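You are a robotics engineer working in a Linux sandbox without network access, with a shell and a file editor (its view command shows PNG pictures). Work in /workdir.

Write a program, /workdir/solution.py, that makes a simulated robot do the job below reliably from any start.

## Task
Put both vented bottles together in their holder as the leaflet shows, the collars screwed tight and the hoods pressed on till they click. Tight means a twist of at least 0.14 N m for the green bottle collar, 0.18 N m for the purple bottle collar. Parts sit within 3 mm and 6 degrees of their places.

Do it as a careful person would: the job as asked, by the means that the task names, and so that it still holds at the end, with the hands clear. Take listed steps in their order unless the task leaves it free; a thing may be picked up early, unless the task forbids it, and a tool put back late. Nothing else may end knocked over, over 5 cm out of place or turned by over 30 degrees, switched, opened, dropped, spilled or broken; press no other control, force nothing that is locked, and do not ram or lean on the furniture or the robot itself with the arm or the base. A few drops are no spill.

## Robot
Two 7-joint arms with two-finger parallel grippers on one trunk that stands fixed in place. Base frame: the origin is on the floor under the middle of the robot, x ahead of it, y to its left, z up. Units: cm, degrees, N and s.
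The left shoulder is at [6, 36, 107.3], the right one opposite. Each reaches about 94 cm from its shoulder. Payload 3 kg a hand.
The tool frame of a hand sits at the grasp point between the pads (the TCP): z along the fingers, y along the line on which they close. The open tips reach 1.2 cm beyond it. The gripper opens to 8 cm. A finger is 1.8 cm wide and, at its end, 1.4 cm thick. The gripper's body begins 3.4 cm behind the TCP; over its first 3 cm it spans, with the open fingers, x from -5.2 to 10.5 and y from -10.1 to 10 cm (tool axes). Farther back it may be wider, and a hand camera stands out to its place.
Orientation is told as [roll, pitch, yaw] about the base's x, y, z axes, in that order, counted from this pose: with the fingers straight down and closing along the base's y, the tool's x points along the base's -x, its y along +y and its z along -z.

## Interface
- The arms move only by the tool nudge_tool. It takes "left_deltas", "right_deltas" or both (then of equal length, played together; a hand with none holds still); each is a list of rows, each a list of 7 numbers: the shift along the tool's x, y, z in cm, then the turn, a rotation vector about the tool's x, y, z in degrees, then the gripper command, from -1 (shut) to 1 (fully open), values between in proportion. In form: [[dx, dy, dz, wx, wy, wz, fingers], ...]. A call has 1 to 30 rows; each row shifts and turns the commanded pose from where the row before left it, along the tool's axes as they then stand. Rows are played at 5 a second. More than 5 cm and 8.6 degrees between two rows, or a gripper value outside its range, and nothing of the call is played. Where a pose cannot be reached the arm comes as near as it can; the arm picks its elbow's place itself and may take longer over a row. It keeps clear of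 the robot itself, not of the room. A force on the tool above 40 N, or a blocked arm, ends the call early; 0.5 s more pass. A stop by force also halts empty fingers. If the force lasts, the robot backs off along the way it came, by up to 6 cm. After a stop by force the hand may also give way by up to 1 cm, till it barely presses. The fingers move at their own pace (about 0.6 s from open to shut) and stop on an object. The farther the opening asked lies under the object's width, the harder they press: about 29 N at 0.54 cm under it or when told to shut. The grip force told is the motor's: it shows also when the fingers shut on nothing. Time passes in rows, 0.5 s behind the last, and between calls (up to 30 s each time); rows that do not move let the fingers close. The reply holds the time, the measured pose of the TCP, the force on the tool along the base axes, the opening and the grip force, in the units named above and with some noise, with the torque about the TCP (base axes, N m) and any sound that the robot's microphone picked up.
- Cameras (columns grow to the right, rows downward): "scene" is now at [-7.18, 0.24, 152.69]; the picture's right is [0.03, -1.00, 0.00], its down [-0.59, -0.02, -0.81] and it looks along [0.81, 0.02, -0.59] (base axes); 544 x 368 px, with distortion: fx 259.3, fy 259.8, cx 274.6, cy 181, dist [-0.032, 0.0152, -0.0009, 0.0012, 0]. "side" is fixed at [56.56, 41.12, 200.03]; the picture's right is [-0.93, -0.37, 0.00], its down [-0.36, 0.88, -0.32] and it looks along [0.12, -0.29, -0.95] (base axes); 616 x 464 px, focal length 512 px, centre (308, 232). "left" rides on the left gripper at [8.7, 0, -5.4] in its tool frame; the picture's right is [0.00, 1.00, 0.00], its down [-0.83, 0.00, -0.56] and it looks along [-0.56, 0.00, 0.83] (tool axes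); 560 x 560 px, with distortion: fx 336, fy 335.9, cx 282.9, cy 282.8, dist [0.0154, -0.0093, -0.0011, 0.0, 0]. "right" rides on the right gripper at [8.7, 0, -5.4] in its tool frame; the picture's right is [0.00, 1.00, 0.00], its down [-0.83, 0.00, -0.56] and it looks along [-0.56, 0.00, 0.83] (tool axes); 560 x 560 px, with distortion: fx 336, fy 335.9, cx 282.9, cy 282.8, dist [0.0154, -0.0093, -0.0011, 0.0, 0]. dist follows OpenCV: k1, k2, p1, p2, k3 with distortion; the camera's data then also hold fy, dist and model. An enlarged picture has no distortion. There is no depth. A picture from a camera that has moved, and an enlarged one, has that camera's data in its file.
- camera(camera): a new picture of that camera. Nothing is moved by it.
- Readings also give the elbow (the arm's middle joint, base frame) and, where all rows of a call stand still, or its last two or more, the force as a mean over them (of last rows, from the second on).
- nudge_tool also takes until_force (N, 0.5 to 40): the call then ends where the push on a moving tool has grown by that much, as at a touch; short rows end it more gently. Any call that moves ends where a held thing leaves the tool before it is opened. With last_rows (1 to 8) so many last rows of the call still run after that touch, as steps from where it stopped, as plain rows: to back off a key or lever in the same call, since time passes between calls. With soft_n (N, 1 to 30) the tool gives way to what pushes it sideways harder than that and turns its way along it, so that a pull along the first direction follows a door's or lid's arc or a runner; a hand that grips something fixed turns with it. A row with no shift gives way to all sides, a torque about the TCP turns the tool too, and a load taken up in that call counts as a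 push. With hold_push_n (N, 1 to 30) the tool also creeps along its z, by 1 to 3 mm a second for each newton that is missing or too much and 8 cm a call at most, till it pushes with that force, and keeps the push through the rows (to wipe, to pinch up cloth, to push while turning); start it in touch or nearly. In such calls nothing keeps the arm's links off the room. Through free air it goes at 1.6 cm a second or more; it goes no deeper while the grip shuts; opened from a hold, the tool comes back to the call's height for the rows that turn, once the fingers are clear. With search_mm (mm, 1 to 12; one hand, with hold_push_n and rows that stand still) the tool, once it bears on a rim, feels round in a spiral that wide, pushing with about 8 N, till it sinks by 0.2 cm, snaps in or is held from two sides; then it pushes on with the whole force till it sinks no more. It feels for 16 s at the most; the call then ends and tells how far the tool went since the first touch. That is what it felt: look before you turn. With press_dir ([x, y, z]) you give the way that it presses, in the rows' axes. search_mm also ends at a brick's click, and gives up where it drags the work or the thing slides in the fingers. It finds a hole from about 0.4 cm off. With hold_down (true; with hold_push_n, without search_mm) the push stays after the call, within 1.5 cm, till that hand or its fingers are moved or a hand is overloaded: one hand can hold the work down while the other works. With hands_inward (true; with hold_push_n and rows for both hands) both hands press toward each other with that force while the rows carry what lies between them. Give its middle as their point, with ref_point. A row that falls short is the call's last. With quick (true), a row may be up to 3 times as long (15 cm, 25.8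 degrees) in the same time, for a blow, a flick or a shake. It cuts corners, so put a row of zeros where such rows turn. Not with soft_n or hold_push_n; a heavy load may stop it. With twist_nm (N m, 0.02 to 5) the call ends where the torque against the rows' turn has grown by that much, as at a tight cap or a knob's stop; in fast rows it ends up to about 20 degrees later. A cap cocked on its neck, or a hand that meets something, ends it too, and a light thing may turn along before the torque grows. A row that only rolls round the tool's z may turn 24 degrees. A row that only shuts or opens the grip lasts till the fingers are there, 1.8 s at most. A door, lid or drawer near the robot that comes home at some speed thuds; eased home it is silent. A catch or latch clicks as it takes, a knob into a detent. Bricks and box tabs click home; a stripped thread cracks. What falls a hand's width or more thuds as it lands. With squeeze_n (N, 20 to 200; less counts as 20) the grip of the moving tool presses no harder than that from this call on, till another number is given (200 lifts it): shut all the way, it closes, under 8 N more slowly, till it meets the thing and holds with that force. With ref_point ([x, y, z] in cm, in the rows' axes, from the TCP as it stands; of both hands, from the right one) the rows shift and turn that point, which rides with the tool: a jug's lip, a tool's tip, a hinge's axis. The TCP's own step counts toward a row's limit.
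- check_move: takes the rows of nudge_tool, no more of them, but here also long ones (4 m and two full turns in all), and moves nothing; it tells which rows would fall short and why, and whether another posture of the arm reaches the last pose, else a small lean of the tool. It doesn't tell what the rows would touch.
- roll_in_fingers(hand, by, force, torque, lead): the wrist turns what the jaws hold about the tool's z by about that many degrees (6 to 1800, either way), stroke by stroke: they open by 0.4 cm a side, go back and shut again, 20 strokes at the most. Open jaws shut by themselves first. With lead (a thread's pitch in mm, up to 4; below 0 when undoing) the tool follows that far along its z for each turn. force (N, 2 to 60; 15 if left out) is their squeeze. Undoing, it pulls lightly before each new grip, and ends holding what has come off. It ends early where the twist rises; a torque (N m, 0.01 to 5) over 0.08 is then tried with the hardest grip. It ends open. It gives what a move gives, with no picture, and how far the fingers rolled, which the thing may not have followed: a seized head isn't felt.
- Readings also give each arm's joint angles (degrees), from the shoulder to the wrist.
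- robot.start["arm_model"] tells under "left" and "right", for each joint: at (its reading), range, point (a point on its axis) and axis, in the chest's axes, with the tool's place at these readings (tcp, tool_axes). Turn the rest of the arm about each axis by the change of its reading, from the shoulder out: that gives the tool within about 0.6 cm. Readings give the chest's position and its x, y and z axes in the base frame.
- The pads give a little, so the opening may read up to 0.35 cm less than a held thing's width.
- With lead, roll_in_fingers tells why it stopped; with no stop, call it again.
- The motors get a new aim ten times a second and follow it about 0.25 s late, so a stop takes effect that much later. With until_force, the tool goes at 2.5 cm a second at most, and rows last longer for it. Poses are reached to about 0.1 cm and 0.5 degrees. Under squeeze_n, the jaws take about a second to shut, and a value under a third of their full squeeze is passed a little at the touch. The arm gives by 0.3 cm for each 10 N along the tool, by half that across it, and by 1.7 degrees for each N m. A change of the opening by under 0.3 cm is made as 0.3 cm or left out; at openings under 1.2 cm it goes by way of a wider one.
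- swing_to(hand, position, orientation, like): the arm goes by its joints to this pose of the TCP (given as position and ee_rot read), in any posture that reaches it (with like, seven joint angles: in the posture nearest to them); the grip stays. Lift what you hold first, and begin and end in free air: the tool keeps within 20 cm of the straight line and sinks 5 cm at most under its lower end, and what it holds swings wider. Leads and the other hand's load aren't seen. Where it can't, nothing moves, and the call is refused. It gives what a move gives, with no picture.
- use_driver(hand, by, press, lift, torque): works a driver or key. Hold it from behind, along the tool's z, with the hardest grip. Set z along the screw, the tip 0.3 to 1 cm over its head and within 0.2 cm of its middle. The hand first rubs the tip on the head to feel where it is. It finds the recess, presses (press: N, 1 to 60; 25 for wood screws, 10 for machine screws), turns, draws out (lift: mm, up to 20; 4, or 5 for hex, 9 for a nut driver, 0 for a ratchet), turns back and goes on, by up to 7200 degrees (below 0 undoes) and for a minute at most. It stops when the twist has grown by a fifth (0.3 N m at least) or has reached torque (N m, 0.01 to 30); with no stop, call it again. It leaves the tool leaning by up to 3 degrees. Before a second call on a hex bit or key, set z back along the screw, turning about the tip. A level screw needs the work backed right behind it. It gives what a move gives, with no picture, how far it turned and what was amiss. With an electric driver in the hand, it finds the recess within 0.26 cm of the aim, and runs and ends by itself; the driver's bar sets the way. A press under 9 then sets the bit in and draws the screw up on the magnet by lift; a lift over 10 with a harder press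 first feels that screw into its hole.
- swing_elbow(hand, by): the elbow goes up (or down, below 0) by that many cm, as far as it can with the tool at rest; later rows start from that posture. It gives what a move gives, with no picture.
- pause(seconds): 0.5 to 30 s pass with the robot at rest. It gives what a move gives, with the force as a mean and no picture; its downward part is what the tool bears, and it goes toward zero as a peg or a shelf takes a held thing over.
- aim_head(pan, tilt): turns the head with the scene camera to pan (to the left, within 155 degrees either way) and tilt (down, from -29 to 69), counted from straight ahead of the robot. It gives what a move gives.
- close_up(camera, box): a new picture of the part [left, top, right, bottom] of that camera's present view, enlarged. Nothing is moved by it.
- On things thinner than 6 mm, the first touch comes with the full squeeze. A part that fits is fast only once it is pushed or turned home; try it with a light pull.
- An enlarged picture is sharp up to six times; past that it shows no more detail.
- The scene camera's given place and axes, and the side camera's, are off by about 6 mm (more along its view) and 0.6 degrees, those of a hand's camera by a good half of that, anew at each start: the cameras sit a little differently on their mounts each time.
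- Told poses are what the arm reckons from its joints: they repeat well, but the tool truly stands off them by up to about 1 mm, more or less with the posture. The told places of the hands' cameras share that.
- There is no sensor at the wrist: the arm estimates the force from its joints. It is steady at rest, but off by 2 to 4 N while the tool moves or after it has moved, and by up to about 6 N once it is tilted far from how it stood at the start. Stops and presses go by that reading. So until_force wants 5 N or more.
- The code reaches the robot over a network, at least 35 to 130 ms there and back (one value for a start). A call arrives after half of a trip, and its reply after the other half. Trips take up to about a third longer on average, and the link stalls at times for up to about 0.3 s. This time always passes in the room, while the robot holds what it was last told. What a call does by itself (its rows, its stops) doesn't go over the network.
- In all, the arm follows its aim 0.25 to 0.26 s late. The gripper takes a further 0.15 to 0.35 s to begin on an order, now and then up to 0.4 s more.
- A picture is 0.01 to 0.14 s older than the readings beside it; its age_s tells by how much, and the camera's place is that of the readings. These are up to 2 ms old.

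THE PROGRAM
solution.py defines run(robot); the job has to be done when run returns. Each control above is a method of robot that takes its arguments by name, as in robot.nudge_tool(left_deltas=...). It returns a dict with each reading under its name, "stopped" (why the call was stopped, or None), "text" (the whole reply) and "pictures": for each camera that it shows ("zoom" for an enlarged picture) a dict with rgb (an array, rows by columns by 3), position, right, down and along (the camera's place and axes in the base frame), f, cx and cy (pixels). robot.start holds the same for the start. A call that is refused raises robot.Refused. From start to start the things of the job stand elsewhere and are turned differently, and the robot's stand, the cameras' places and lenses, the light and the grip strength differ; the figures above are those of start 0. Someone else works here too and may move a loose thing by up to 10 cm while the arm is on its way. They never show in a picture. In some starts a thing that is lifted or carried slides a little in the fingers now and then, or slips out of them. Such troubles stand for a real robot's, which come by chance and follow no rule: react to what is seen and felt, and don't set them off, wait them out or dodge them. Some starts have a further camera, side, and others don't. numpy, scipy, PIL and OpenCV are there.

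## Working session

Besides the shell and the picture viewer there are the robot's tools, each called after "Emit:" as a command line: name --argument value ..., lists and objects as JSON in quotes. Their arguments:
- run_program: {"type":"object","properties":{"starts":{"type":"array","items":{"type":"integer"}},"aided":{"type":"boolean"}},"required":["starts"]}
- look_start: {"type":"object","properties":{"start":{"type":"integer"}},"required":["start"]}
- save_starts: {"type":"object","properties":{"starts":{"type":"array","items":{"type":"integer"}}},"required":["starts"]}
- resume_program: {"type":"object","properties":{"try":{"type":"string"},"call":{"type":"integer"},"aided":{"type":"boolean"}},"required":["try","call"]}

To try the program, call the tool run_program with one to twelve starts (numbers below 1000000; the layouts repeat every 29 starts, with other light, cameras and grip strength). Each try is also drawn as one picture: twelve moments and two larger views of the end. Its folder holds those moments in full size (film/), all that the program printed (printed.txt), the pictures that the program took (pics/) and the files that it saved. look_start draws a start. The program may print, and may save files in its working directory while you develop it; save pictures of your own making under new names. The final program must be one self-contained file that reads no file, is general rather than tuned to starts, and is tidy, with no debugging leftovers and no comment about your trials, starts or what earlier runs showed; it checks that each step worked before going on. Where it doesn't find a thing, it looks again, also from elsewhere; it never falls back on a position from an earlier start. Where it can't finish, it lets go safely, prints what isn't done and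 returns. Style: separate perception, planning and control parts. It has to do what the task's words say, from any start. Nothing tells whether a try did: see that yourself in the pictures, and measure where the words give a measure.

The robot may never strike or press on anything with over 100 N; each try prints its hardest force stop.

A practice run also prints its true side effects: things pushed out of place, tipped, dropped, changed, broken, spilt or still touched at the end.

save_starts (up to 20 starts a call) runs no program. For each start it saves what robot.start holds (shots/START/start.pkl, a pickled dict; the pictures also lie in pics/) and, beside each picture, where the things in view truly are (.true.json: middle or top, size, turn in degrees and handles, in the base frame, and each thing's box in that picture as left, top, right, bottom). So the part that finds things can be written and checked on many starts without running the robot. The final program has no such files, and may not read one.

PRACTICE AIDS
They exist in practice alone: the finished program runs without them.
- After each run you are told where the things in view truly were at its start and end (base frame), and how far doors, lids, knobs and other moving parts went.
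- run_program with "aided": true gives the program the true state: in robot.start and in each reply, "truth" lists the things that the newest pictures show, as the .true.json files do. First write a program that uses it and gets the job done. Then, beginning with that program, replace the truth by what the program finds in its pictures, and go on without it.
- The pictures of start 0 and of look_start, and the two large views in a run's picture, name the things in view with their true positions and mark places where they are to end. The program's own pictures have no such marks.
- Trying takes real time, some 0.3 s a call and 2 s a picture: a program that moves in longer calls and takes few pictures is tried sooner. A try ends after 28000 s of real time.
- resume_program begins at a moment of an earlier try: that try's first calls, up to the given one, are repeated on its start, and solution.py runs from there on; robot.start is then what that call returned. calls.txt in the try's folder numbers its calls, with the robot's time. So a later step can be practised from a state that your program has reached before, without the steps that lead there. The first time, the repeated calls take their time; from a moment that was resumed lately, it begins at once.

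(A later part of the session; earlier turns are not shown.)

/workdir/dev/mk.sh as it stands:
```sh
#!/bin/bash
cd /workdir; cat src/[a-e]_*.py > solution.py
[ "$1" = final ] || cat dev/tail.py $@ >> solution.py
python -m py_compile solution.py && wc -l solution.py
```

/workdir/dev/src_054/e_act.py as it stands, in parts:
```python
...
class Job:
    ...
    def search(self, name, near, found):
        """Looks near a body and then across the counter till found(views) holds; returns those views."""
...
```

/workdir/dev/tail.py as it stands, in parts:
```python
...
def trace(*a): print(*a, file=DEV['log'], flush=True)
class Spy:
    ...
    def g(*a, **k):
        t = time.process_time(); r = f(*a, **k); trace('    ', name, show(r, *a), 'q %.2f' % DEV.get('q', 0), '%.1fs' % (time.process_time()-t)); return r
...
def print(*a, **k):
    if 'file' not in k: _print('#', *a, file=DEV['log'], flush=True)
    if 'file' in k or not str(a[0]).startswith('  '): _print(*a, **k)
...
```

Emit:
run_program --starts '[116,117,118,119,120,121,122,123,124,125,126,127]'

```text
start 116: the program ran to its end; ended at 854 s after 589 calls; force stops 0; side effects: none; picture: runs/063_start116/film.png
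truly, at the start (base frame, cm): twin bottle holder middle [75.0, 1.8, 92.8], turned -65.0 degrees; tall vented bottle middle [76.0, 28.5, 98.1], turned -91.0 degrees; wide vent tube middle [76.6, 36.4, 98.1], turned 179.0 degrees; wide latex teat middle [68.4, 20.6, 93.4], turned 179.0 degrees; short vented bottle middle [78.7, -25.7, 96.6], turned -85.0 degrees; narrow vent tube middle [79.9, -33.6, 96.6], turned -175.0 degrees; narrow latex teat middle [70.5, -18.4, 93.4], turned -175.0 degrees; green bottle collar middle [75.9, 20.0, 92.5], turned 179.0 degrees; green teat hood middle [68.0, 28.6, 93.6], turned 179.0 degrees; purple bottle collar middle [77.9, -17.2, 92.5], turned -175.0 degrees; purple teat hood middle [70.7, -26.4, 93.6], turned -175.0 degrees; short bottle rack middle [74.6, -25.5, 94.7], turned -85.0 degrees; tall bottle rack middle [72.0, 28.0, 96.2], turned -91.0 degrees; coffee bean dish middle [94.0, -18.0, 93.3], turned -90.0 degrees; dark coffee pod middle [91.0, -34.0, 92.3], turned -90.0 degrees; bottle leaflet middle [91.5, 38.5, 104.3], turned -90.0 degrees
truly, at the end (base frame, cm): twin bottle holder middle [74.9, 1.8, 92.8], turned -86.0 degrees; tall vented bottle middle [74.4, 7.1, 98.5], turned -128.0 degrees; wide vent tube middle [74.4, 7.1, 101.0], turned 165.0 degrees; wide latex teat middle [74.4, 7.1, 107.5], turned 156.0 degrees; short vented bottle middle [75.3, -3.5, 97.0], turned -76.0 degrees; narrow vent tube middle [75.3, -3.5, 99.5], turned -155.0 degrees; narrow latex teat middle [75.3, -3.5, 104.5], turned -161.0 degrees; green bottle collar middle [74.4, 7.1, 105.3], turned 8.0 degrees; green teat hood middle [74.4, 7.1, 108.0], turned 159.0 degrees; purple bottle collar middle [75.3, -3.5, 102.2], turned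 8.0 degrees; purple teat hood middle [75.3, -3.5, 105.0], turned -165.0 degrees; tall bottle rack middle [72.0, 28.0, 96.2], turned -91.0 degrees; short bottle rack middle [74.6, -25.5, 94.7], turned -85.0 degrees
plan left 25 turn 50 lean 0 15 0.0
plan right 5 turn 40 lean 3 75 0.0
Both bottles are together.
calls 589 pics 85 real 1875 cpu 50

start 117: the program ran to its end; ended at 783 s after 499 calls; force stops 0; side effects: none; picture: runs/063_start117/film.png
truly, at the start (base frame, cm): twin bottle holder middle [76.9, 2.7, 92.8], turned -85.0 degrees; tall vented bottle middle [74.9, 33.2, 98.1], turned -90.0 degrees; wide vent tube middle [75.3, 41.2, 98.1], turned -180.0 degrees; wide latex teat middle [67.4, 25.2, 93.4], turned -180.0 degrees; short vented bottle middle [77.0, -22.8, 96.6], turned -79.0 degrees; narrow vent tube middle [79.1, -30.5, 96.6], turned -169.0 degrees; narrow latex teat middle [68.1, -16.4, 93.4], turned -169.0 degrees; green bottle collar middle [74.9, 24.7, 92.5], turned -180.0 degrees; green teat hood middle [66.9, 33.2, 93.6], turned -180.0 degrees; purple bottle collar middle [75.4, -14.4, 92.5], turned -169.0 degrees; purple teat hood middle [69.2, -24.4, 93.6], turned -169.0 degrees; tall bottle rack middle [70.9, 32.7, 96.2], turned -90.0 degrees; short bottle rack middle [73.0, -23.1, 94.7], turned -79.0 degrees
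truly, at the end (base frame, cm): twin bottle holder middle [75.9, 2.6, 92.8], turned -103.0 degrees; tall vented bottle middle [77.0, 7.7, 98.5], turned -122.0 degrees; wide vent tube middle [77.0, 7.6, 101.0], turned 153.0 degrees; wide latex teat middle [77.0, 7.6, 107.5], turned 146.0 degrees; short vented bottle middle [74.7, -2.4, 97.0], turned -71.0 degrees; narrow vent tube middle [74.7, -2.4, 99.5], turned -153.0 degrees; narrow latex teat middle [74.7, -2.3, 104.5], turned -160.0 degrees; green bottle collar middle [77.0, 7.7, 105.3], turned 0.0 degrees; green teat hood middle [77.0, 7.7, 108.0], turned 168.0 degrees; purple bottle collar middle [74.7, -2.4, 102.2], turned -65.0 degrees; purple teat hood middle [74.7, -2.4, 105.0], turned -153.0 degrees; tall bottle rack middle [70.9, 32.7, 96.2], turned -90.0 degrees; short bottle rack middle [73.0, -23.1, 94.7], turned -79.0 degrees
plan left 25 turn 50 lean 0 30 0.0
plan right -15 turn 20 lean 9 70 0.0
Both bottles are together.
calls 499 pics 85 real 1639 cpu 50

start 118: the program ran to its end; ended at 868 s after 560 calls; force stops 0; side effects: none; picture: runs/063_start118/film.png
truly, at the start (base frame, cm): twin bottle holder middle [73.3, 3.1, 92.8], turned -98.0 degrees; tall vented bottle middle [75.3, 28.3, 98.1], turned -90.0 degrees; wide vent tube middle [75.7, 36.3, 98.1], turned -180.0 degrees; wide latex teat middle [67.8, 20.2, 93.4], turned -180.0 degrees; short vented bottle middle [80.2, -23.2, 96.6], turned -95.0 degrees; narrow vent tube middle [80.1, -31.2, 96.6], turned 175.0 degrees; narrow latex teat middle [73.4, -14.6, 93.4], turned 175.0 degrees; green bottle collar middle [75.3, 19.8, 92.5], turned -180.0 degrees; green teat hood middle [67.3, 28.2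, 93.6], turned -180.0 degrees; purple bottle collar middle [80.9, -14.7, 92.5], turned 175.0 degrees; purple teat hood middle [72.2, -22.5, 93.6], turned 175.0 degrees; short bottle rack middle [76.3, -22.4, 94.7], turned -95.0 degrees; tall bottle rack middle [71.3, 27.8, 96.2], turned -90.0 degrees; coffee bean dish middle [94.0, -18.0, 93.3], turned -90.0 degrees; dark coffee pod middle [91.0, -34.0, 92.3], turned -90.0 degrees; mild coffee pod middle [91.0, -39.5, 92.3], turned -90.0 degrees
truly, at the end (base frame, cm): twin bottle holder middle [73.2, 3.2, 92.8], turned -97.0 degrees; tall vented bottle middle [73.8, 8.4, 98.5], turned -122.0 degrees; wide vent tube middle [73.9, 8.4, 101.0], turned 159.0 degrees; wide latex teat middle [73.9, 8.3, 107.5], turned 146.0 degrees; short vented bottle middle [72.5, -2.0, 97.0], turned -80.0 degrees; narrow vent tube middle [72.4, -2.0, 99.5], turned -169.0 degrees; narrow latex teat middle [72.5, -2.0, 104.5], turned 155.0 degrees; green bottle collar middle [73.8, 8.4, 105.2], turned -106.0 degrees; green teat hood middle [73.8, 8.4, 108.0], turned 168.0 degrees; purple bottle collar middle [72.5, -2.0, 102.2], turned -78.0 degrees; purple teat hood middle [72.5, -2.0, 105.0], turned -169.0 degrees; tall bottle rack middle [71.3, 27.7, 96.2], turned -90.0 degrees; short bottle rack middle [76.3, -22.4, 94.7], turned -95.0 degrees
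plan left 25 turn 50 lean 0 25 0.0
plan right -10 turn 25 lean 0 75 0.0
Both bottles are together.
calls 560 pics 84 real 2008 cpu 48

start 119: the program ran to its end; ended at 818 s after 533 calls; force stops 0; side effects: none; picture: runs/063_start119/film.png
truly, at the start (base frame, cm): twin bottle holder middle [78.8, 1.6, 92.8], turned -74.0 degrees; tall vented bottle middle [74.9, 28.1, 98.1], turned -93.0 degrees; wide vent tube middle [75.8, 36.1, 98.1], turned 177.0 degrees; wide latex teat middle [67.1, 20.4, 93.4], turned 177.0 degrees; short vented bottle middle [80.2, -25.0, 96.6], turned -88.0 degrees; narrow vent tube middle [81.0, -33.0, 96.6], turned -178.0 degrees; narrow latex teat middle [72.4, -17.3, 93.4], turned -178.0 degrees; green bottle collar middle [74.5, 19.6, 92.5], turned 177.0 degrees; green teat hood middle [66.9, 28.4, 93.6], turned 177.0 degrees; purple bottle collar middle [79.8, -16.5, 92.5], turned -178.0 degrees; purple teat hood middle [72.2, -25.3, 93.6], turned -178.0 degrees; short bottle rack middle [76.2, -24.7, 94.7], turned -88.0 degrees; tall bottle rack middle [70.9, 27.8, 96.2], turned -93.0 degrees
truly, at the end (base frame, cm): twin bottle holder middle [76.0, 1.7, 92.8], turned -95.0 degrees; tall vented bottle middle [76.4, 6.9, 98.5], turned -123.0 degrees; wide vent tube middle [76.4, 6.9, 101.0], turned 154.0 degrees; wide latex teat middle [76.4, 6.9, 107.5], turned 148.0 degrees; short vented bottle middle [75.6, -3.6, 97.0], turned -76.0 degrees; narrow vent tube middle [75.6, -3.6, 99.5], turned -155.0 degrees; narrow latex teat middle [75.6, -3.6, 104.5], turned -154.0 degrees; green bottle collar middle [76.4, 6.9, 105.3], turned -1.0 degrees; green teat hood middle [76.4, 6.9,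 108.0], turned 162.0 degrees; purple bottle collar middle [75.6, -3.6, 102.2], turned 8.0 degrees; purple teat hood middle [75.6, -3.6, 105.0], turned -163.0 degrees; tall bottle rack middle [70.9, 27.8, 96.2], turned -93.0 degrees; short bottle rack middle [76.2, -24.6, 94.7], turned -88.0 degrees
plan left 25 turn 50 lean 0 25 0.0
Trouble: the green collar has been moved
plan right -10 turn 25 lean 7 70 0.0
Both bottles are together.
calls 533 pics 91 real 1829 cpu 63

start 120: the program ran to its end; ended at 823 s after 525 calls; force stops 0; side effects: none; picture: runs/063_start120/film.png
truly, at the start (base frame, cm): twin bottle holder middle [78.1, 4.7, 92.8], turned -87.0 degrees; tall vented bottle middle [75.7, 29.3, 98.1], turned -89.0 degrees; wide vent tube middle [76.1, 37.3, 98.1], turned -179.0 degrees; wide latex teat middle [68.4, 21.2, 93.4], turned -179.0 degrees; short vented bottle middle [78.1, -21.5, 96.6], turned -87.0 degrees; narrow vent tube middle [79.1, -29.5, 96.6], turned -177.0 degrees; narrow latex teat middle [70.1, -14.0, 93.4], turned -177.0 degrees; green bottle collar middle [75.9, 20.8, 92.5], turned -179.0 degrees; green teat hood middle [67.7, 29.2, 93.6], turned -179.0 degrees; purple bottle collar middle [77.6, -13.0, 92.5], turned -177.0 degrees; purple teat hood middle [70.1, -22.0, 93.6], turned -177.0 degrees; short bottle rack middle [74.1, -21.2, 94.7], turned -87.0 degrees; tall bottle rack middle [71.7, 28.7, 96.2], turned -89.0 degrees; dark coffee pod middle [91.0, -34.0, 92.3], turned -90.0 degrees
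truly, at the end (base frame, cm): twin bottle holder middle [75.1, 4.7, 92.8], turned -103.0 degrees; tall vented bottle middle [76.3, 9.7, 98.5], turned -111.0 degrees; wide vent tube middle [76.3, 9.7, 101.0], turned 157.0 degrees; wide latex teat middle [76.2, 9.6, 107.5], turned 141.0 degrees; short vented bottle middle [74.0, -0.4, 97.0], turned -69.0 degrees; narrow vent tube middle [74.0, -0.4, 99.5], turned -158.0 degrees; narrow latex teat middle [74.1, -0.4, 104.5], turned 165.0 degrees; green bottle collar middle [76.3, 9.7, 105.2], turned -99.0 degrees; green teat hood middle [76.3, 9.7, 108.0], turned 165.0 degrees; purple bottle collar middle [74.0, -0.4, 102.2], turned 52.0 degrees; purple teat hood middle [74.0, -0.4, 105.0], turned -161.0 degrees; tall bottle rack middle [71.7, 28.8, 96.2], turned -89.0 degrees; short bottle rack middle [74.0, -21.2, 94.7], turned -87.0 degrees
plan right 35 turn 60 lean 0 40 0.0
plan right -10 turn 25 lean 3 70 0.0
Both bottles are together.
calls 525 pics 85 real 1766 cpu 54

start 121: the program ran to its end; ended at 831 s after 543 calls; force stops 0; side effects: none; picture: runs/063_start121/film.png
truly, at the start (base frame, cm): twin bottle holder middle [74.4, 2.9, 92.8], turned -92.0 degrees; tall vented bottle middle [75.6, 28.3, 98.1], turned -93.0 degrees; wide vent tube middle [76.5, 36.3, 98.1], turned 177.0 degrees; wide latex teat middle [67.7, 20.7, 93.4], turned 177.0 degrees; short vented bottle middle [79.2, -21.9, 96.6], turned -79.0 degrees; narrow vent tube middle [81.2, -29.6, 96.6], turned -169.0 degrees; narrow latex teat middle [70.4, -15.4, 93.4], turned -169.0 degrees; green bottle collar middle [75.2, 19.8, 92.5], turned 177.0 degrees; green teat hood middle [67.6, 28.7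, 93.6], turned 177.0 degrees; purple bottle collar middle [77.6, -13.5, 92.5], turned -169.0 degrees; purple teat hood middle [71.4, -23.4, 93.6], turned -169.0 degrees; tall bottle rack middle [71.6, 28.0, 96.2], turned -93.0 degrees; short bottle rack middle [75.2, -22.1, 94.7], turned -79.0 degrees
truly, at the end (base frame, cm): twin bottle holder middle [74.3, 2.9, 92.8], turned -93.0 degrees; tall vented bottle middle [74.5, 8.1, 98.5], turned -110.0 degrees; wide vent tube middle [74.5, 8.0, 101.0], turned 154.0 degrees; wide latex teat middle [74.5, 8.0, 107.5], turned 147.0 degrees; short vented bottle middle [74.0, -2.3, 97.0], turned -67.0 degrees; narrow vent tube middle [74.0, -2.3, 99.5], turned -153.0 degrees; narrow latex teat middle [74.0, -2.3, 104.5], turned -156.0 degrees; green bottle collar middle [74.5, 8.1, 105.3], turned -3.0 degrees; green teat hood middle [74.5, 8.1, 108.0], turned 162.0 degrees; purple bottle collar middle [74.0, -2.3, 102.2], turned -52.0 degrees; purple teat hood middle [74.0, -2.3, 105.0], turned -155.0 degrees; tall bottle rack middle [71.6, 28.0, 96.2], turned -93.0 degrees; short bottle rack middle [75.2, -22.1, 94.7], turned -79.0 degrees
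plan left 25 turn 50 lean 0 20 0.0
plan right -5 turn 30 lean 0 75 0.0
Both bottles are together.
calls 543 pics 82 real 1893 cpu 48

start 122: the program ran to its end; ended at 862 s after 565 calls; force stops 0; side effects: none; picture: runs/063_start122/film.png
truly, at the start (base frame, cm): twin bottle holder middle [78.6, 2.3, 92.8], turned -91.0 degrees; tall vented bottle middle [76.5, 29.0, 98.1], turned -90.0 degrees; wide vent tube middle [77.0, 37.0, 98.1], turned 180.0 degrees; wide latex teat middle [69.0, 21.0, 93.4], turned 180.0 degrees; short vented bottle middle [80.6, -25.6, 96.6], turned -89.0 degrees; narrow vent tube middle [81.2, -33.5, 96.6], turned -179.0 degrees; narrow latex teat middle [73.0, -17.6, 93.4], turned -179.0 degrees; green bottle collar middle [76.5, 20.5, 92.5], turned 180.0 degrees; green teat hood middle [68.5, 29.0, 93.6], turned 180.0 degrees; purple bottle collar middle [80.5, -17.1, 92.5], turned -179.0 degrees; purple teat hood middle [72.6, -25.6, 93.6], turned -179.0 degrees; tall bottle rack middle [72.5, 28.5, 96.2], turned -90.0 degrees; short bottle rack middle [76.6, -25.1, 94.7], turned -89.0 degrees; bottle leaflet middle [91.5, 38.5, 104.3], turned -90.0 degrees
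truly, at the end (base frame, cm): twin bottle holder middle [75.6, 2.3, 92.8], turned -104.0 degrees; tall vented bottle middle [76.8, 7.3, 98.5], turned -122.0 degrees; wide vent tube middle [76.8, 7.3, 101.0], turned 152.0 degrees; wide latex teat middle [76.8, 7.4, 107.5], turned 144.0 degrees; short vented bottle middle [74.3, -2.7, 97.0], turned -80.0 degrees; narrow vent tube middle [74.3, -2.7, 99.5], turned -156.0 degrees; narrow latex teat middle [74.3, -2.7, 104.5], turned -154.0 degrees; green bottle collar middle [76.8, 7.3, 105.2], turned -56.0 degrees; green teat hood middle [76.8, 7.3, 108.0], turned 166.0 degrees; purple bottle collar middle [74.3, -2.7, 102.2], turned -7.0 degrees; purple teat hood middle [74.3, -2.7, 105.0], turned -166.0 degrees; tall bottle rack middle [72.5, 28.5, 96.2], turned -90.0 degrees; short bottle rack middle [76.6, -25.1, 94.7], turned -89.0 degrees
plan left 25 turn 50 lean 0 30 0.0
plan right -20 turn 15 lean 7 70 0.0
Both bottles are together.
calls 565 pics 89 real 2004 cpu 54

start 123: the program ran to its end; ended at 760 s after 502 calls; force stops 0; side effects: none; picture: runs/063_start123/film.png
truly, at the start (base frame, cm): twin bottle holder middle [76.6, 4.2, 92.8], turned -103.0 degrees; tall vented bottle middle [74.7, 30.8, 98.1], turned -90.0 degrees; wide vent tube middle [75.2, 38.8, 98.1], turned -180.0 degrees; wide latex teat middle [67.3, 22.8, 93.4], turned -180.0 degrees; short vented bottle middle [79.6, -21.9, 96.6], turned -83.0 degrees; narrow vent tube middle [81.0, -29.7, 96.6], turned -173.0 degrees; narrow latex teat middle [71.3, -14.8, 93.4], turned -173.0 degrees; green bottle collar middle [74.8, 22.3, 92.5], turned -180.0 degrees; green teat hood middle [66.7, 30.8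, 93.6], turned -180.0 degrees; purple bottle collar middle [78.7, -13.4, 92.5], turned -173.0 degrees; purple teat hood middle [71.7, -22.8, 93.6], turned -173.0 degrees; tall bottle rack middle [70.7, 30.3, 96.2], turned -90.0 degrees; short bottle rack middle [75.6, -21.8, 94.7], turned -83.0 degrees; bottle leaflet middle [91.5, 38.5, 104.3], turned -90.0 degrees
truly, at the end (base frame, cm): twin bottle holder middle [74.6, 4.2, 92.8], turned -103.0 degrees; tall vented bottle middle [75.6, 9.2, 98.5], turned -121.0 degrees; wide vent tube middle [75.7, 9.2, 101.0], turned 160.0 degrees; wide latex teat middle [75.7, 9.2, 107.5], turned 150.0 degrees; short vented bottle middle [73.3, -0.8, 97.0], turned -66.0 degrees; narrow vent tube middle [73.2, -0.8, 99.5], turned -146.0 degrees; narrow latex teat middle [73.3, -0.9, 104.5], turned -154.0 degrees; green bottle collar middle [75.6, 9.2, 105.2], turned -61.0 degrees; green teat hood middle [75.6, 9.2, 108.0], turned 166.0 degrees; purple bottle collar middle [73.3, -0.8, 102.2], turned 57.0 degrees; purple teat hood middle [73.3, -0.8, 105.0], turned -158.0 degrees; tall bottle rack middle [70.7, 30.2, 96.2], turned -90.0 degrees; short bottle rack middle [75.6, -21.8, 94.7], turned -83.0 degrees
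plan left 25 turn 50 lean 0 30 0.0
plan right -15 turn 20 lean 3 70 0.0
Both bottles are together.
calls 502 pics 85 real 1547 cpu 54

start 124: the program ran to its end; ended at 874 s after 575 calls; force stops 0; side effects: none; picture: runs/063_start124/film.png
truly, at the start (base frame, cm): twin bottle holder middle [70.1, 4.4, 92.8], turned -84.0 degrees; tall vented bottle middle [76.5, 29.0, 98.1], turned -90.0 degrees; wide vent tube middle [77.0, 37.0, 98.1], turned 180.0 degrees; wide latex teat middle [69.0, 21.0, 93.4], turned 180.0 degrees; short vented bottle middle [77.5, -21.2, 96.6], turned -91.0 degrees; narrow vent tube middle [77.9, -29.2, 96.6], turned 179.0 degrees; narrow latex teat middle [70.1, -13.1, 93.4], turned 179.0 degrees; green bottle collar middle [76.5, 20.5, 92.5], turned 180.0 degrees; green teat hood middle [68.5, 29.0, 93.6], turned 180.0 degrees; purple bottle collar middle [77.7, -12.7, 92.5], turned 179.0 degrees; purple teat hood middle [69.5, -21.1, 93.6], turned 179.0 degrees; tall bottle rack middle [72.5, 28.5, 96.2], turned -90.0 degrees; short bottle rack middle [73.5, -20.6, 94.7], turned -91.0 degrees
truly, at the end (base frame, cm): twin bottle holder middle [70.1, 4.3, 92.8], turned -85.0 degrees; tall vented bottle middle [69.7, 9.5, 98.5], turned -113.0 degrees; wide vent tube middle [69.7, 9.5, 101.0], turned 157.0 degrees; wide latex teat middle [69.7, 9.5, 107.5], turned -167.0 degrees; short vented bottle middle [70.6, -0.9, 97.0], turned -75.0 degrees; narrow vent tube middle [70.6, -0.9, 99.5], turned -161.0 degrees; narrow latex teat middle [70.6, -0.9, 104.5], turned 166.0 degrees; green bottle collar middle [69.7, 9.5, 105.2], turned -100.0 degrees; green teat hood middle [69.7, 9.5, 108.0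], turned 161.0 degrees; purple bottle collar middle [70.6, -0.9, 102.2], turned -61.0 degrees; purple teat hood middle [70.6, -0.9, 105.0], turned -166.0 degrees; tall bottle rack middle [72.5, 28.5, 96.2], turned -90.0 degrees; short bottle rack middle [73.5, -20.6, 94.7], turned -91.0 degrees
plan right 40 turn 65 lean 0 25 0.0
Trouble: the green collar has been moved
plan right 5 turn 40 lean 0 75 0.0
Both bottles are together.
calls 575 pics 88 real 1900 cpu 66

start 125: the program ran to its end; ended at 801 s after 525 calls; force stops 0; side effects: none; picture: runs/063_start125/film.png
truly, at the start (base frame, cm): twin bottle holder middle [78.6, 2.8, 92.8], turned -99.0 degrees; tall vented bottle middle [76.5, 29.0, 98.1], turned -90.0 degrees; wide vent tube middle [77.0, 37.0, 98.1], turned 180.0 degrees; wide latex teat middle [69.0, 21.0, 93.4], turned 180.0 degrees; short vented bottle middle [79.8, -23.3, 96.6], turned -73.0 degrees; narrow vent tube middle [82.6, -30.9, 96.6], turned -163.0 degrees; narrow latex teat middle [70.3, -17.8, 93.4], turned -163.0 degrees; green bottle collar middle [76.5, 20.5, 92.5], turned 180.0 degrees; green teat hood middle [68.5, 29.0, 93.6], turned 180.0 degrees; purple bottle collar middle [77.4, -15.2, 92.5], turned -163.0 degrees; purple teat hood middle [72.2, -25.6, 93.6], turned -163.0 degrees; tall bottle rack middle [72.5, 28.5, 96.2], turned -90.0 degrees; short bottle rack middle [75.9, -24.0, 94.7], turned -73.0 degrees; bottle leaflet middle [91.5, 38.5, 104.3], turned -90.0 degrees
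truly, at the end (base frame, cm): twin bottle holder middle [75.6, 2.8, 92.8], turned -103.0 degrees; tall vented bottle middle [76.7, 7.8, 98.5], turned -113.0 degrees; wide vent tube middle [76.7, 7.8, 101.0], turned 141.0 degrees; wide latex teat middle [76.7, 7.8, 107.5], turned 138.0 degrees; short vented bottle middle [74.3, -2.3, 97.0], turned -59.0 degrees; narrow vent tube middle [74.4, -2.2, 99.5], turned -144.0 degrees; narrow latex teat middle [74.3, -2.2, 104.5], turned -153.0 degrees; green bottle collar middle [76.7, 7.8, 105.2], turned -45.0 degrees; green teat hood middle [76.7, 7.8, 108.0], turned 169.0 degrees; purple bottle collar middle [74.3, -2.3, 102.2], turned -53.0 degrees; purple teat hood middle [74.3, -2.3, 105.0], turned -148.0 degrees; tall bottle rack middle [72.5, 28.5, 96.2], turned -90.0 degrees; short bottle rack middle [75.9, -24.0, 94.7], turned -73.0 degrees
plan left 25 turn 50 lean 0 30 0.0
plan right -15 turn 20 lean 7 70 0.0
Both bottles are together.
calls 525 pics 86 real 1774 cpu 54

start 126: the program ran to its end; ended at 912 s after 622 calls; force stops 0; side effects: none; picture: runs/063_start126/film.png
truly, at the start (base frame, cm): twin bottle holder middle [71.3, -1.0, 92.8], turned -92.0 degrees; tall vented bottle middle [75.6, 27.7, 98.1], turned -89.0 degrees; wide vent tube middle [75.9, 35.7, 98.1], turned -179.0 degrees; wide latex teat middle [68.3, 19.5, 93.4], turned -179.0 degrees; short vented bottle middle [79.5, -27.6, 96.6], turned -97.0 degrees; narrow vent tube middle [79.0, -35.6, 96.6], turned 173.0 degrees; narrow latex teat middle [73.1, -18.7, 93.4], turned 173.0 degrees; green bottle collar middle [75.9, 19.2, 92.5], turned -179.0 degrees; green teat hood middle [67.6, 27.5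, 93.6], turned -179.0 degrees; purple bottle collar middle [80.6, -19.1, 92.5], turned 173.0 degrees; purple teat hood middle [71.6, -26.5, 93.6], turned 173.0 degrees; tall bottle rack middle [71.7, 27.1, 96.2], turned -89.0 degrees; short bottle rack middle [75.6, -26.5, 94.7], turned -97.0 degrees; bottle leaflet middle [91.5, 38.5, 104.3], turned -90.0 degrees; puree pot middle [93.0, 5.0, 93.5], turned -90.0 degrees
truly, at the end (base frame, cm): twin bottle holder middle [71.1, -0.9, 92.8], turned -93.0 degrees; tall vented bottle middle [71.4, 4.2, 98.5], turned -127.0 degrees; wide vent tube middle [71.4, 4.2, 101.0], turned 153.0 degrees; wide latex teat middle [71.4, 4.2, 107.5], turned 126.0 degrees; short vented bottle middle [70.7, -6.1, 97.0], turned -85.0 degrees; narrow vent tube middle [70.8, -6.1, 99.5], turned -171.0 degrees; narrow latex teat middle [70.8, -6.0, 104.5], turned 149.0 degrees; green bottle collar middle [71.4, 4.2, 105.2], turned -64.0 degrees; green teat hood middle [71.4, 4.2, 108.0], turned 167.0 degrees; purple bottle collar middle [70.7, -6.1, 102.2], turned -94.0 degrees; purple teat hood middle [70.7, -6.1, 105.0], turned -172.0 degrees; tall bottle rack middle [71.7, 27.1, 96.2], turned -89.0 degrees; short bottle rack middle [75.6, -26.5, 94.7], turned -97.0 degrees
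plan left 20 turn 45 lean 0 15 0.0
plan right -5 turn 30 lean 0 75 0.0
Both bottles are together.
calls 622 pics 82 real 2296 cpu 48

start 127: the program ran to its end; ended at 785 s after 512 calls; force stops 0; side effects: none; picture: runs/063_start127/film.png
truly, at the start (base frame, cm): twin bottle holder middle [72.0, 3.4, 92.8], turned -95.0 degrees; tall vented bottle middle [75.1, 29.0, 98.1], turned -90.0 degrees; wide vent tube middle [75.6, 37.0, 98.1], turned -180.0 degrees; wide latex teat middle [67.7, 20.9, 93.4], turned -180.0 degrees; short vented bottle middle [79.0, -22.2, 96.6], turned -86.0 degrees; narrow vent tube middle [80.0, -30.1, 96.6], turned -176.0 degrees; narrow latex teat middle [70.9, -14.7, 93.4], turned -176.0 degrees; green bottle collar middle [75.2, 20.5, 92.5], turned -180.0 degrees; green teat hood middle [67.1, 28.9, 93.6], turned -180.0 degrees; purple bottle collar middle [78.4, -13.7, 92.5], turned -176.0 degrees; purple teat hood middle [71.0, -22.8, 93.6], turned -176.0 degrees; tall bottle rack middle [71.1, 28.5, 96.2], turned -90.0 degrees; short bottle rack middle [74.9, -22.0, 94.7], turned -86.0 degrees
truly, at the end (base frame, cm): twin bottle holder middle [72.0, 3.4, 92.8], turned -95.0 degrees; tall vented bottle middle [72.4, 8.4, 98.5], turned -129.0 degrees; wide vent tube middle [72.4, 8.4, 101.0], turned 157.0 degrees; wide latex teat middle [72.5, 8.5, 107.5], turned -167.0 degrees; short vented bottle middle [71.6, -1.9, 97.0], turned -69.0 degrees; narrow vent tube middle [71.5, -1.9, 99.5], turned -152.0 degrees; narrow latex teat middle [71.5, -1.9, 104.5], turned 165.0 degrees; green bottle collar middle [72.4, 8.4, 105.2], turned -80.0 degrees; green teat hood middle [72.4, 8.4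, 108.0], turned 159.0 degrees; purple bottle collar middle [71.6, -1.9, 102.2], turned -28.0 degrees; purple teat hood middle [71.6, -1.9, 105.0], turned -163.0 degrees; tall bottle rack middle [71.1, 28.5, 96.2], turned -90.0 degrees; short bottle rack middle [74.9, -22.0, 94.7], turned -86.0 degrees
Trouble: the purple collar has been moved
plan right 45 turn 70 lean 0 40 0.0
plan right -5 turn 30 lean 0 75 0.0
Both bottles are together.
calls 512 pics 88 real 1646 cpu 57
```

```bash
cd /workdir; python - <<'E'
import glob,re
for f in sorted(glob.glob('runs/063_*/trace.txt')):
    L=open(f).read().split('\n'); cur=None; shorts={}; tw=[]; fmax=0
    for l in L:
        m=re.search(r'see_held (\w+ \w+)',l)
        if m: cur=m.group(1)
        m=re.search(r'lower short (\S+)',l)
        if m and cur: shorts.setdefault(cur,[]).append(float(m.group(1)))
        m=re.search(r' F \[(.*?)\]',l)
        if m: fmax=max(fmax,sum(float(x)**2 for x in m.group(1).split(','))**.5)
        m=re.search(r'twist (\d+) (\S+)',l)
        if m: tw.append((int(m.group(1)),float(m.group(2))))
    odd={k:v for k,v in shorts.items() if len(v)>1 or max(v)>0.4}
    groups=[[]]
    for a,b in zip(tw,tw[1:]+[(0,0)]):
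        groups[-1].append(a)
        if b[0]<a[0]-100: groups.append([])
    print(f[9:17],'Fmax %.0f'%fmax,odd,[ (g[-1][0],[t for _,t in g[-6:]]) for g in groups if g], 'snaps', sum('snap' in l for l in L))
E
```

```text
start116 Fmax 19 {} [(544, [0.12, 0.37, 0.3, 0.43, 0.66, 0.67])] snaps 2
start117 Fmax 17 {} [(560, [0.22, 0.48, 0.75, 0.54, 0.48, 0.35])] snaps 2
start118 Fmax 16 {'green teat': [1.04, 0.02]} [(666, [0.22, 0.3, 0.48, 0.36, 0.33, 0.46])] snaps 2
start119 Fmax 19 {} [(547, [-0.02, 0.06, 0.83, 0.65, 0.47, 0.65])] snaps 2
start120 Fmax 20 {} [(661, [0.43, 0.32, 0.3, 0.26, 0.81, 0.62])] snaps 2
start121 Fmax 23 {} [(564, [-0.04, 0.36, 0.41, 0.27, 0.83, 0.56])] snaps 2
start122 Fmax 18 {'purple hood': [0.63, 0.58, 0.28]} [(634, [0.44, 0.66, 0.49, 0.43, 0.49, 0.47])] snaps 2
start123 Fmax 17 {} [(619, [0.33, 0.38, 0.38, 0.54, 0.42, 0.75])] snaps 2
start124 Fmax 19 {} [(664, [0.08, 0.05, 0.52, 0.49, 0.62, 0.61])] snaps 2
start125 Fmax 20 {'green hood': [0.51]} [(616, [0.07, 0.09, 0.1, 0.1, 0.01, 0.52])] snaps 2
start126 Fmax 19 {} [(614, [0.37, 0.32, 0.44, 0.51, 0.44, 0.52])] snaps 2
start127 Fmax 19 {} [(639, [0.06, 0.53, 0.45, 0.48, 0.46, 0.59])] snaps 2
```

```bash
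cd /workdir; python - <<'E'
import glob,re
for f in sorted(glob.glob('runs/063_*/trace.txt')):
    out=[]
    for l in open(f):
        if l.startswith('# plan'): out.append([])
        if "'squeeze_n': 40" in l and out: out[-1].append('|')
        m=re.search(r'twist (\d+) (\S+)',l)
        if m: out[-1].append(m.group(2).replace('0.','.'))
    for o in out: print(f[9:17], ' '.join(o[-24:]))
E
```

```text
start116 .11 -.05 .06 .04 .07 | .21 .15 -.02 .15 .50 .67 | .40 .23 .26 .38 .47 | .37 .35 .21 .39 .45
start116 | | .08 .09 -.07 .11 .11 .12 .37 .30 .43 | .66 | .67
start117 .00 -.01 .02 .00 -.01 .05 .06 .02 -.04 -.07 | -.06 -.10 -.07 -.01 .13 .23 .53 .52 | .52 .49 | .57
start117 | | -.01 .02 -.06 .26 .10 .14 .17 .16 .12 .13 .08 .09 .04 .22 .48 .75 | .54 | .48 .35
start118 .00 .03 .08 .06 .03 | .15 .18 .12 .08 -.03 .14 .04 .06 .49 .41 | .32 .43 .56 | .34 .42 .59
start118 .05 .00 .05 .07 -.00 .02 -.00 -.04 .42 .06 .10 .12 .17 .01 -.02 .50 | .22 .30 .48 | .36 .33 .46
start119 .26 .00 .05 -.01 .06 .13 | .07 .07 .40 .50 | .35 .19 .32 .25 .53 .40 | .40 .23 .28 .32 .47
start119 | | -.11 -.05 -.05 -.11 -.00 -.06 -.04 -.02 .06 .83 | .65 | .47 .65
start120 .04 .02 .06 .08 .18 .27 .28 .15 .09 .09 .14 .19 .07 .06 .31 .44 | .48 .44 | .53 | .52 .56
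start120 .05 .17 .11 .07 .05 .05 -.10 -.00 -.08 -.10 .01 -.11 -.07 -.01 .02 -.02 .43 .32 .30 | .26 .81 | .62
start121 .02 -.03 .21 .49 .49 | .14 .19 .28 .29 .36 -.07 -.08 -.03 .10 .15 | .66 | .54 | .40 .41 .54
start121 | .02 -.03 -.06 .04 -.01 -.00 -.04 -.09 .01 .05 .16 .07 .07 .01 -.05 -.04 .36 .41 .27 | .83 | .56
start122 .12 -.01 .05 .01 | .04 -.10 .06 -.07 -.12 -.03 -.13 .11 .11 -.05 .37 .48 .56 | .47 .62 | .43 .61
start122 .11 .08 .01 .15 .58 | .43 .39 | .23 .23 .25 .14 .07 .21 .31 .44 .66 | .49 .43 | .49 .47
start123 | | .01 .01 .00 .03 .00 .07 .11 .16 .15 .26 .47 .41 | .51 .58 | .43 .41 .51
start123 -.01 -.09 -.05 -.08 -.02 .06 .03 | .07 -.03 -.01 -.11 -.02 -.02 -.06 -.05 .33 .38 .38 | .54 | .42 .75
start124 .14 .12 | .02 -.06 .04 .05 .04 .15 .08 .11 .09 .04 .02 .02 | .40 .46 | .45 .57 | .46 .49
start124 .01 .04 -.00 .04 .07 .08 .06 .06 -.02 -.07 .02 .11 .13 .05 .16 .13 .08 .05 .52 | .49 .62 | .61
start125 | .14 .11 .05 .11 .19 -.02 .06 -.07 -.01 -.09 .05 .10 .12 .10 .50 | .49 .55 | .54 | .35 .57
start125 .09 .07 .14 .19 .21 .28 .30 .03 .17 | .40 .48 | .15 .18 .50 | .45 .07 .09 .10 .10 .01 .52
start126 .08 | -.11 .01 .09 .12 -.01 .08 .04 | -.03 -.17 -.02 .12 .25 .26 .51 | .70 | .15 .54 | .62
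start126 -.07 -.03 .05 .07 .06 .08 -.01 .08 .13 .20 .19 .23 | .26 .20 .24 .37 .32 .44 | .51 | .44 .52
start127 -.10 -.07 -.08 -.02 -.02 .01 .01 .03 .08 .09 .01 .36 .34 .33 .26 .35 .40 | .36 .48 .48 | .52 .59
start127 -.03 -.01 -.05 .06 -.02 -.03 -.00 .12 .02 .03 .13 .11 .09 .15 -.00 .15 .06 .53 | .45 .48 | .46 .59
```

```bash
cd /workdir; dev/mk.sh final; wc -l solution.py; grep -n -i -E "truth|aided|harness|pickle|open\(|imwrite|\.save\(" solution.py | head -20; python -c "import ast;ast.parse(open('solution.py').read());print('ok')"; tail -60 solution.py
```

```text
2059 solution.py
2059 solution.py
ok
    def free(self, arm):
        """Empties a hand and raises it."""
        if arm.load is not None:
            self.put_back(arm)
        elif arm.reading("gripper_force") > 0.9 and arm.opening > 0.5:
            arm.open_to(arm.opening + ROOM)
        self.pass_over(arm, arm.pose)

    def go_on(self, upset):
        """Does the steps that are left; after an upset it first frees the hands and takes stock."""
        for arm in self.arms:
            if arm.working:
                self.free(arm)
        for arm in self.arms:
            if not arm.calibrated:
                self.survey(arm)
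        if upset or self.world.holder is None:
            self.take_stock()
        if self.holder_tries:
            self.holder_tries -= 1
            self.draw_holder_near()
            self.holder_tries = 0
        while part := self.world.next_part():
            if not part.placed:
                self.place(part)
            elif part.kind == "collar":
                self.screw(part)
            else:
                self.press_home(part)

    def work(self):
        """Goes on till all is done or one part has given too much trouble."""
        troubles = Counter()
        while max(troubles.values(), default=0) < MOST_TRIES:
            try:
                return self.go_on(upset=bool(troubles))
            except Trouble as trouble:
                print("Trouble:", trouble)
                troubles[self.world.next_part()] += 1

    def stand_back(self):
        """Lets go of anything still held, once that rests on something, and clears the hands away."""
        for arm in sorted(self.arms, key=lambda arm: not arm.working):
            with suppress(Trouble):
                self.free(arm)
            with suppress(Trouble):
                if arm.load is not None:
                    self.lower(arm, shifted(arm.pose, (self.world.counter + 1.5 - arm.pose.place[2]) * UP))
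                    self.let_go(arm, arm.load)
                self.park(arm)


def run(robot):
    job = Job(robot)
    try:
        job.work()
    finally:
        job.stand_back()
    undone = [part.name for part in job.world.parts if not part.done]
    print("Not done: " + ", ".join(undone) if undone else "Both bottles are together.")
```

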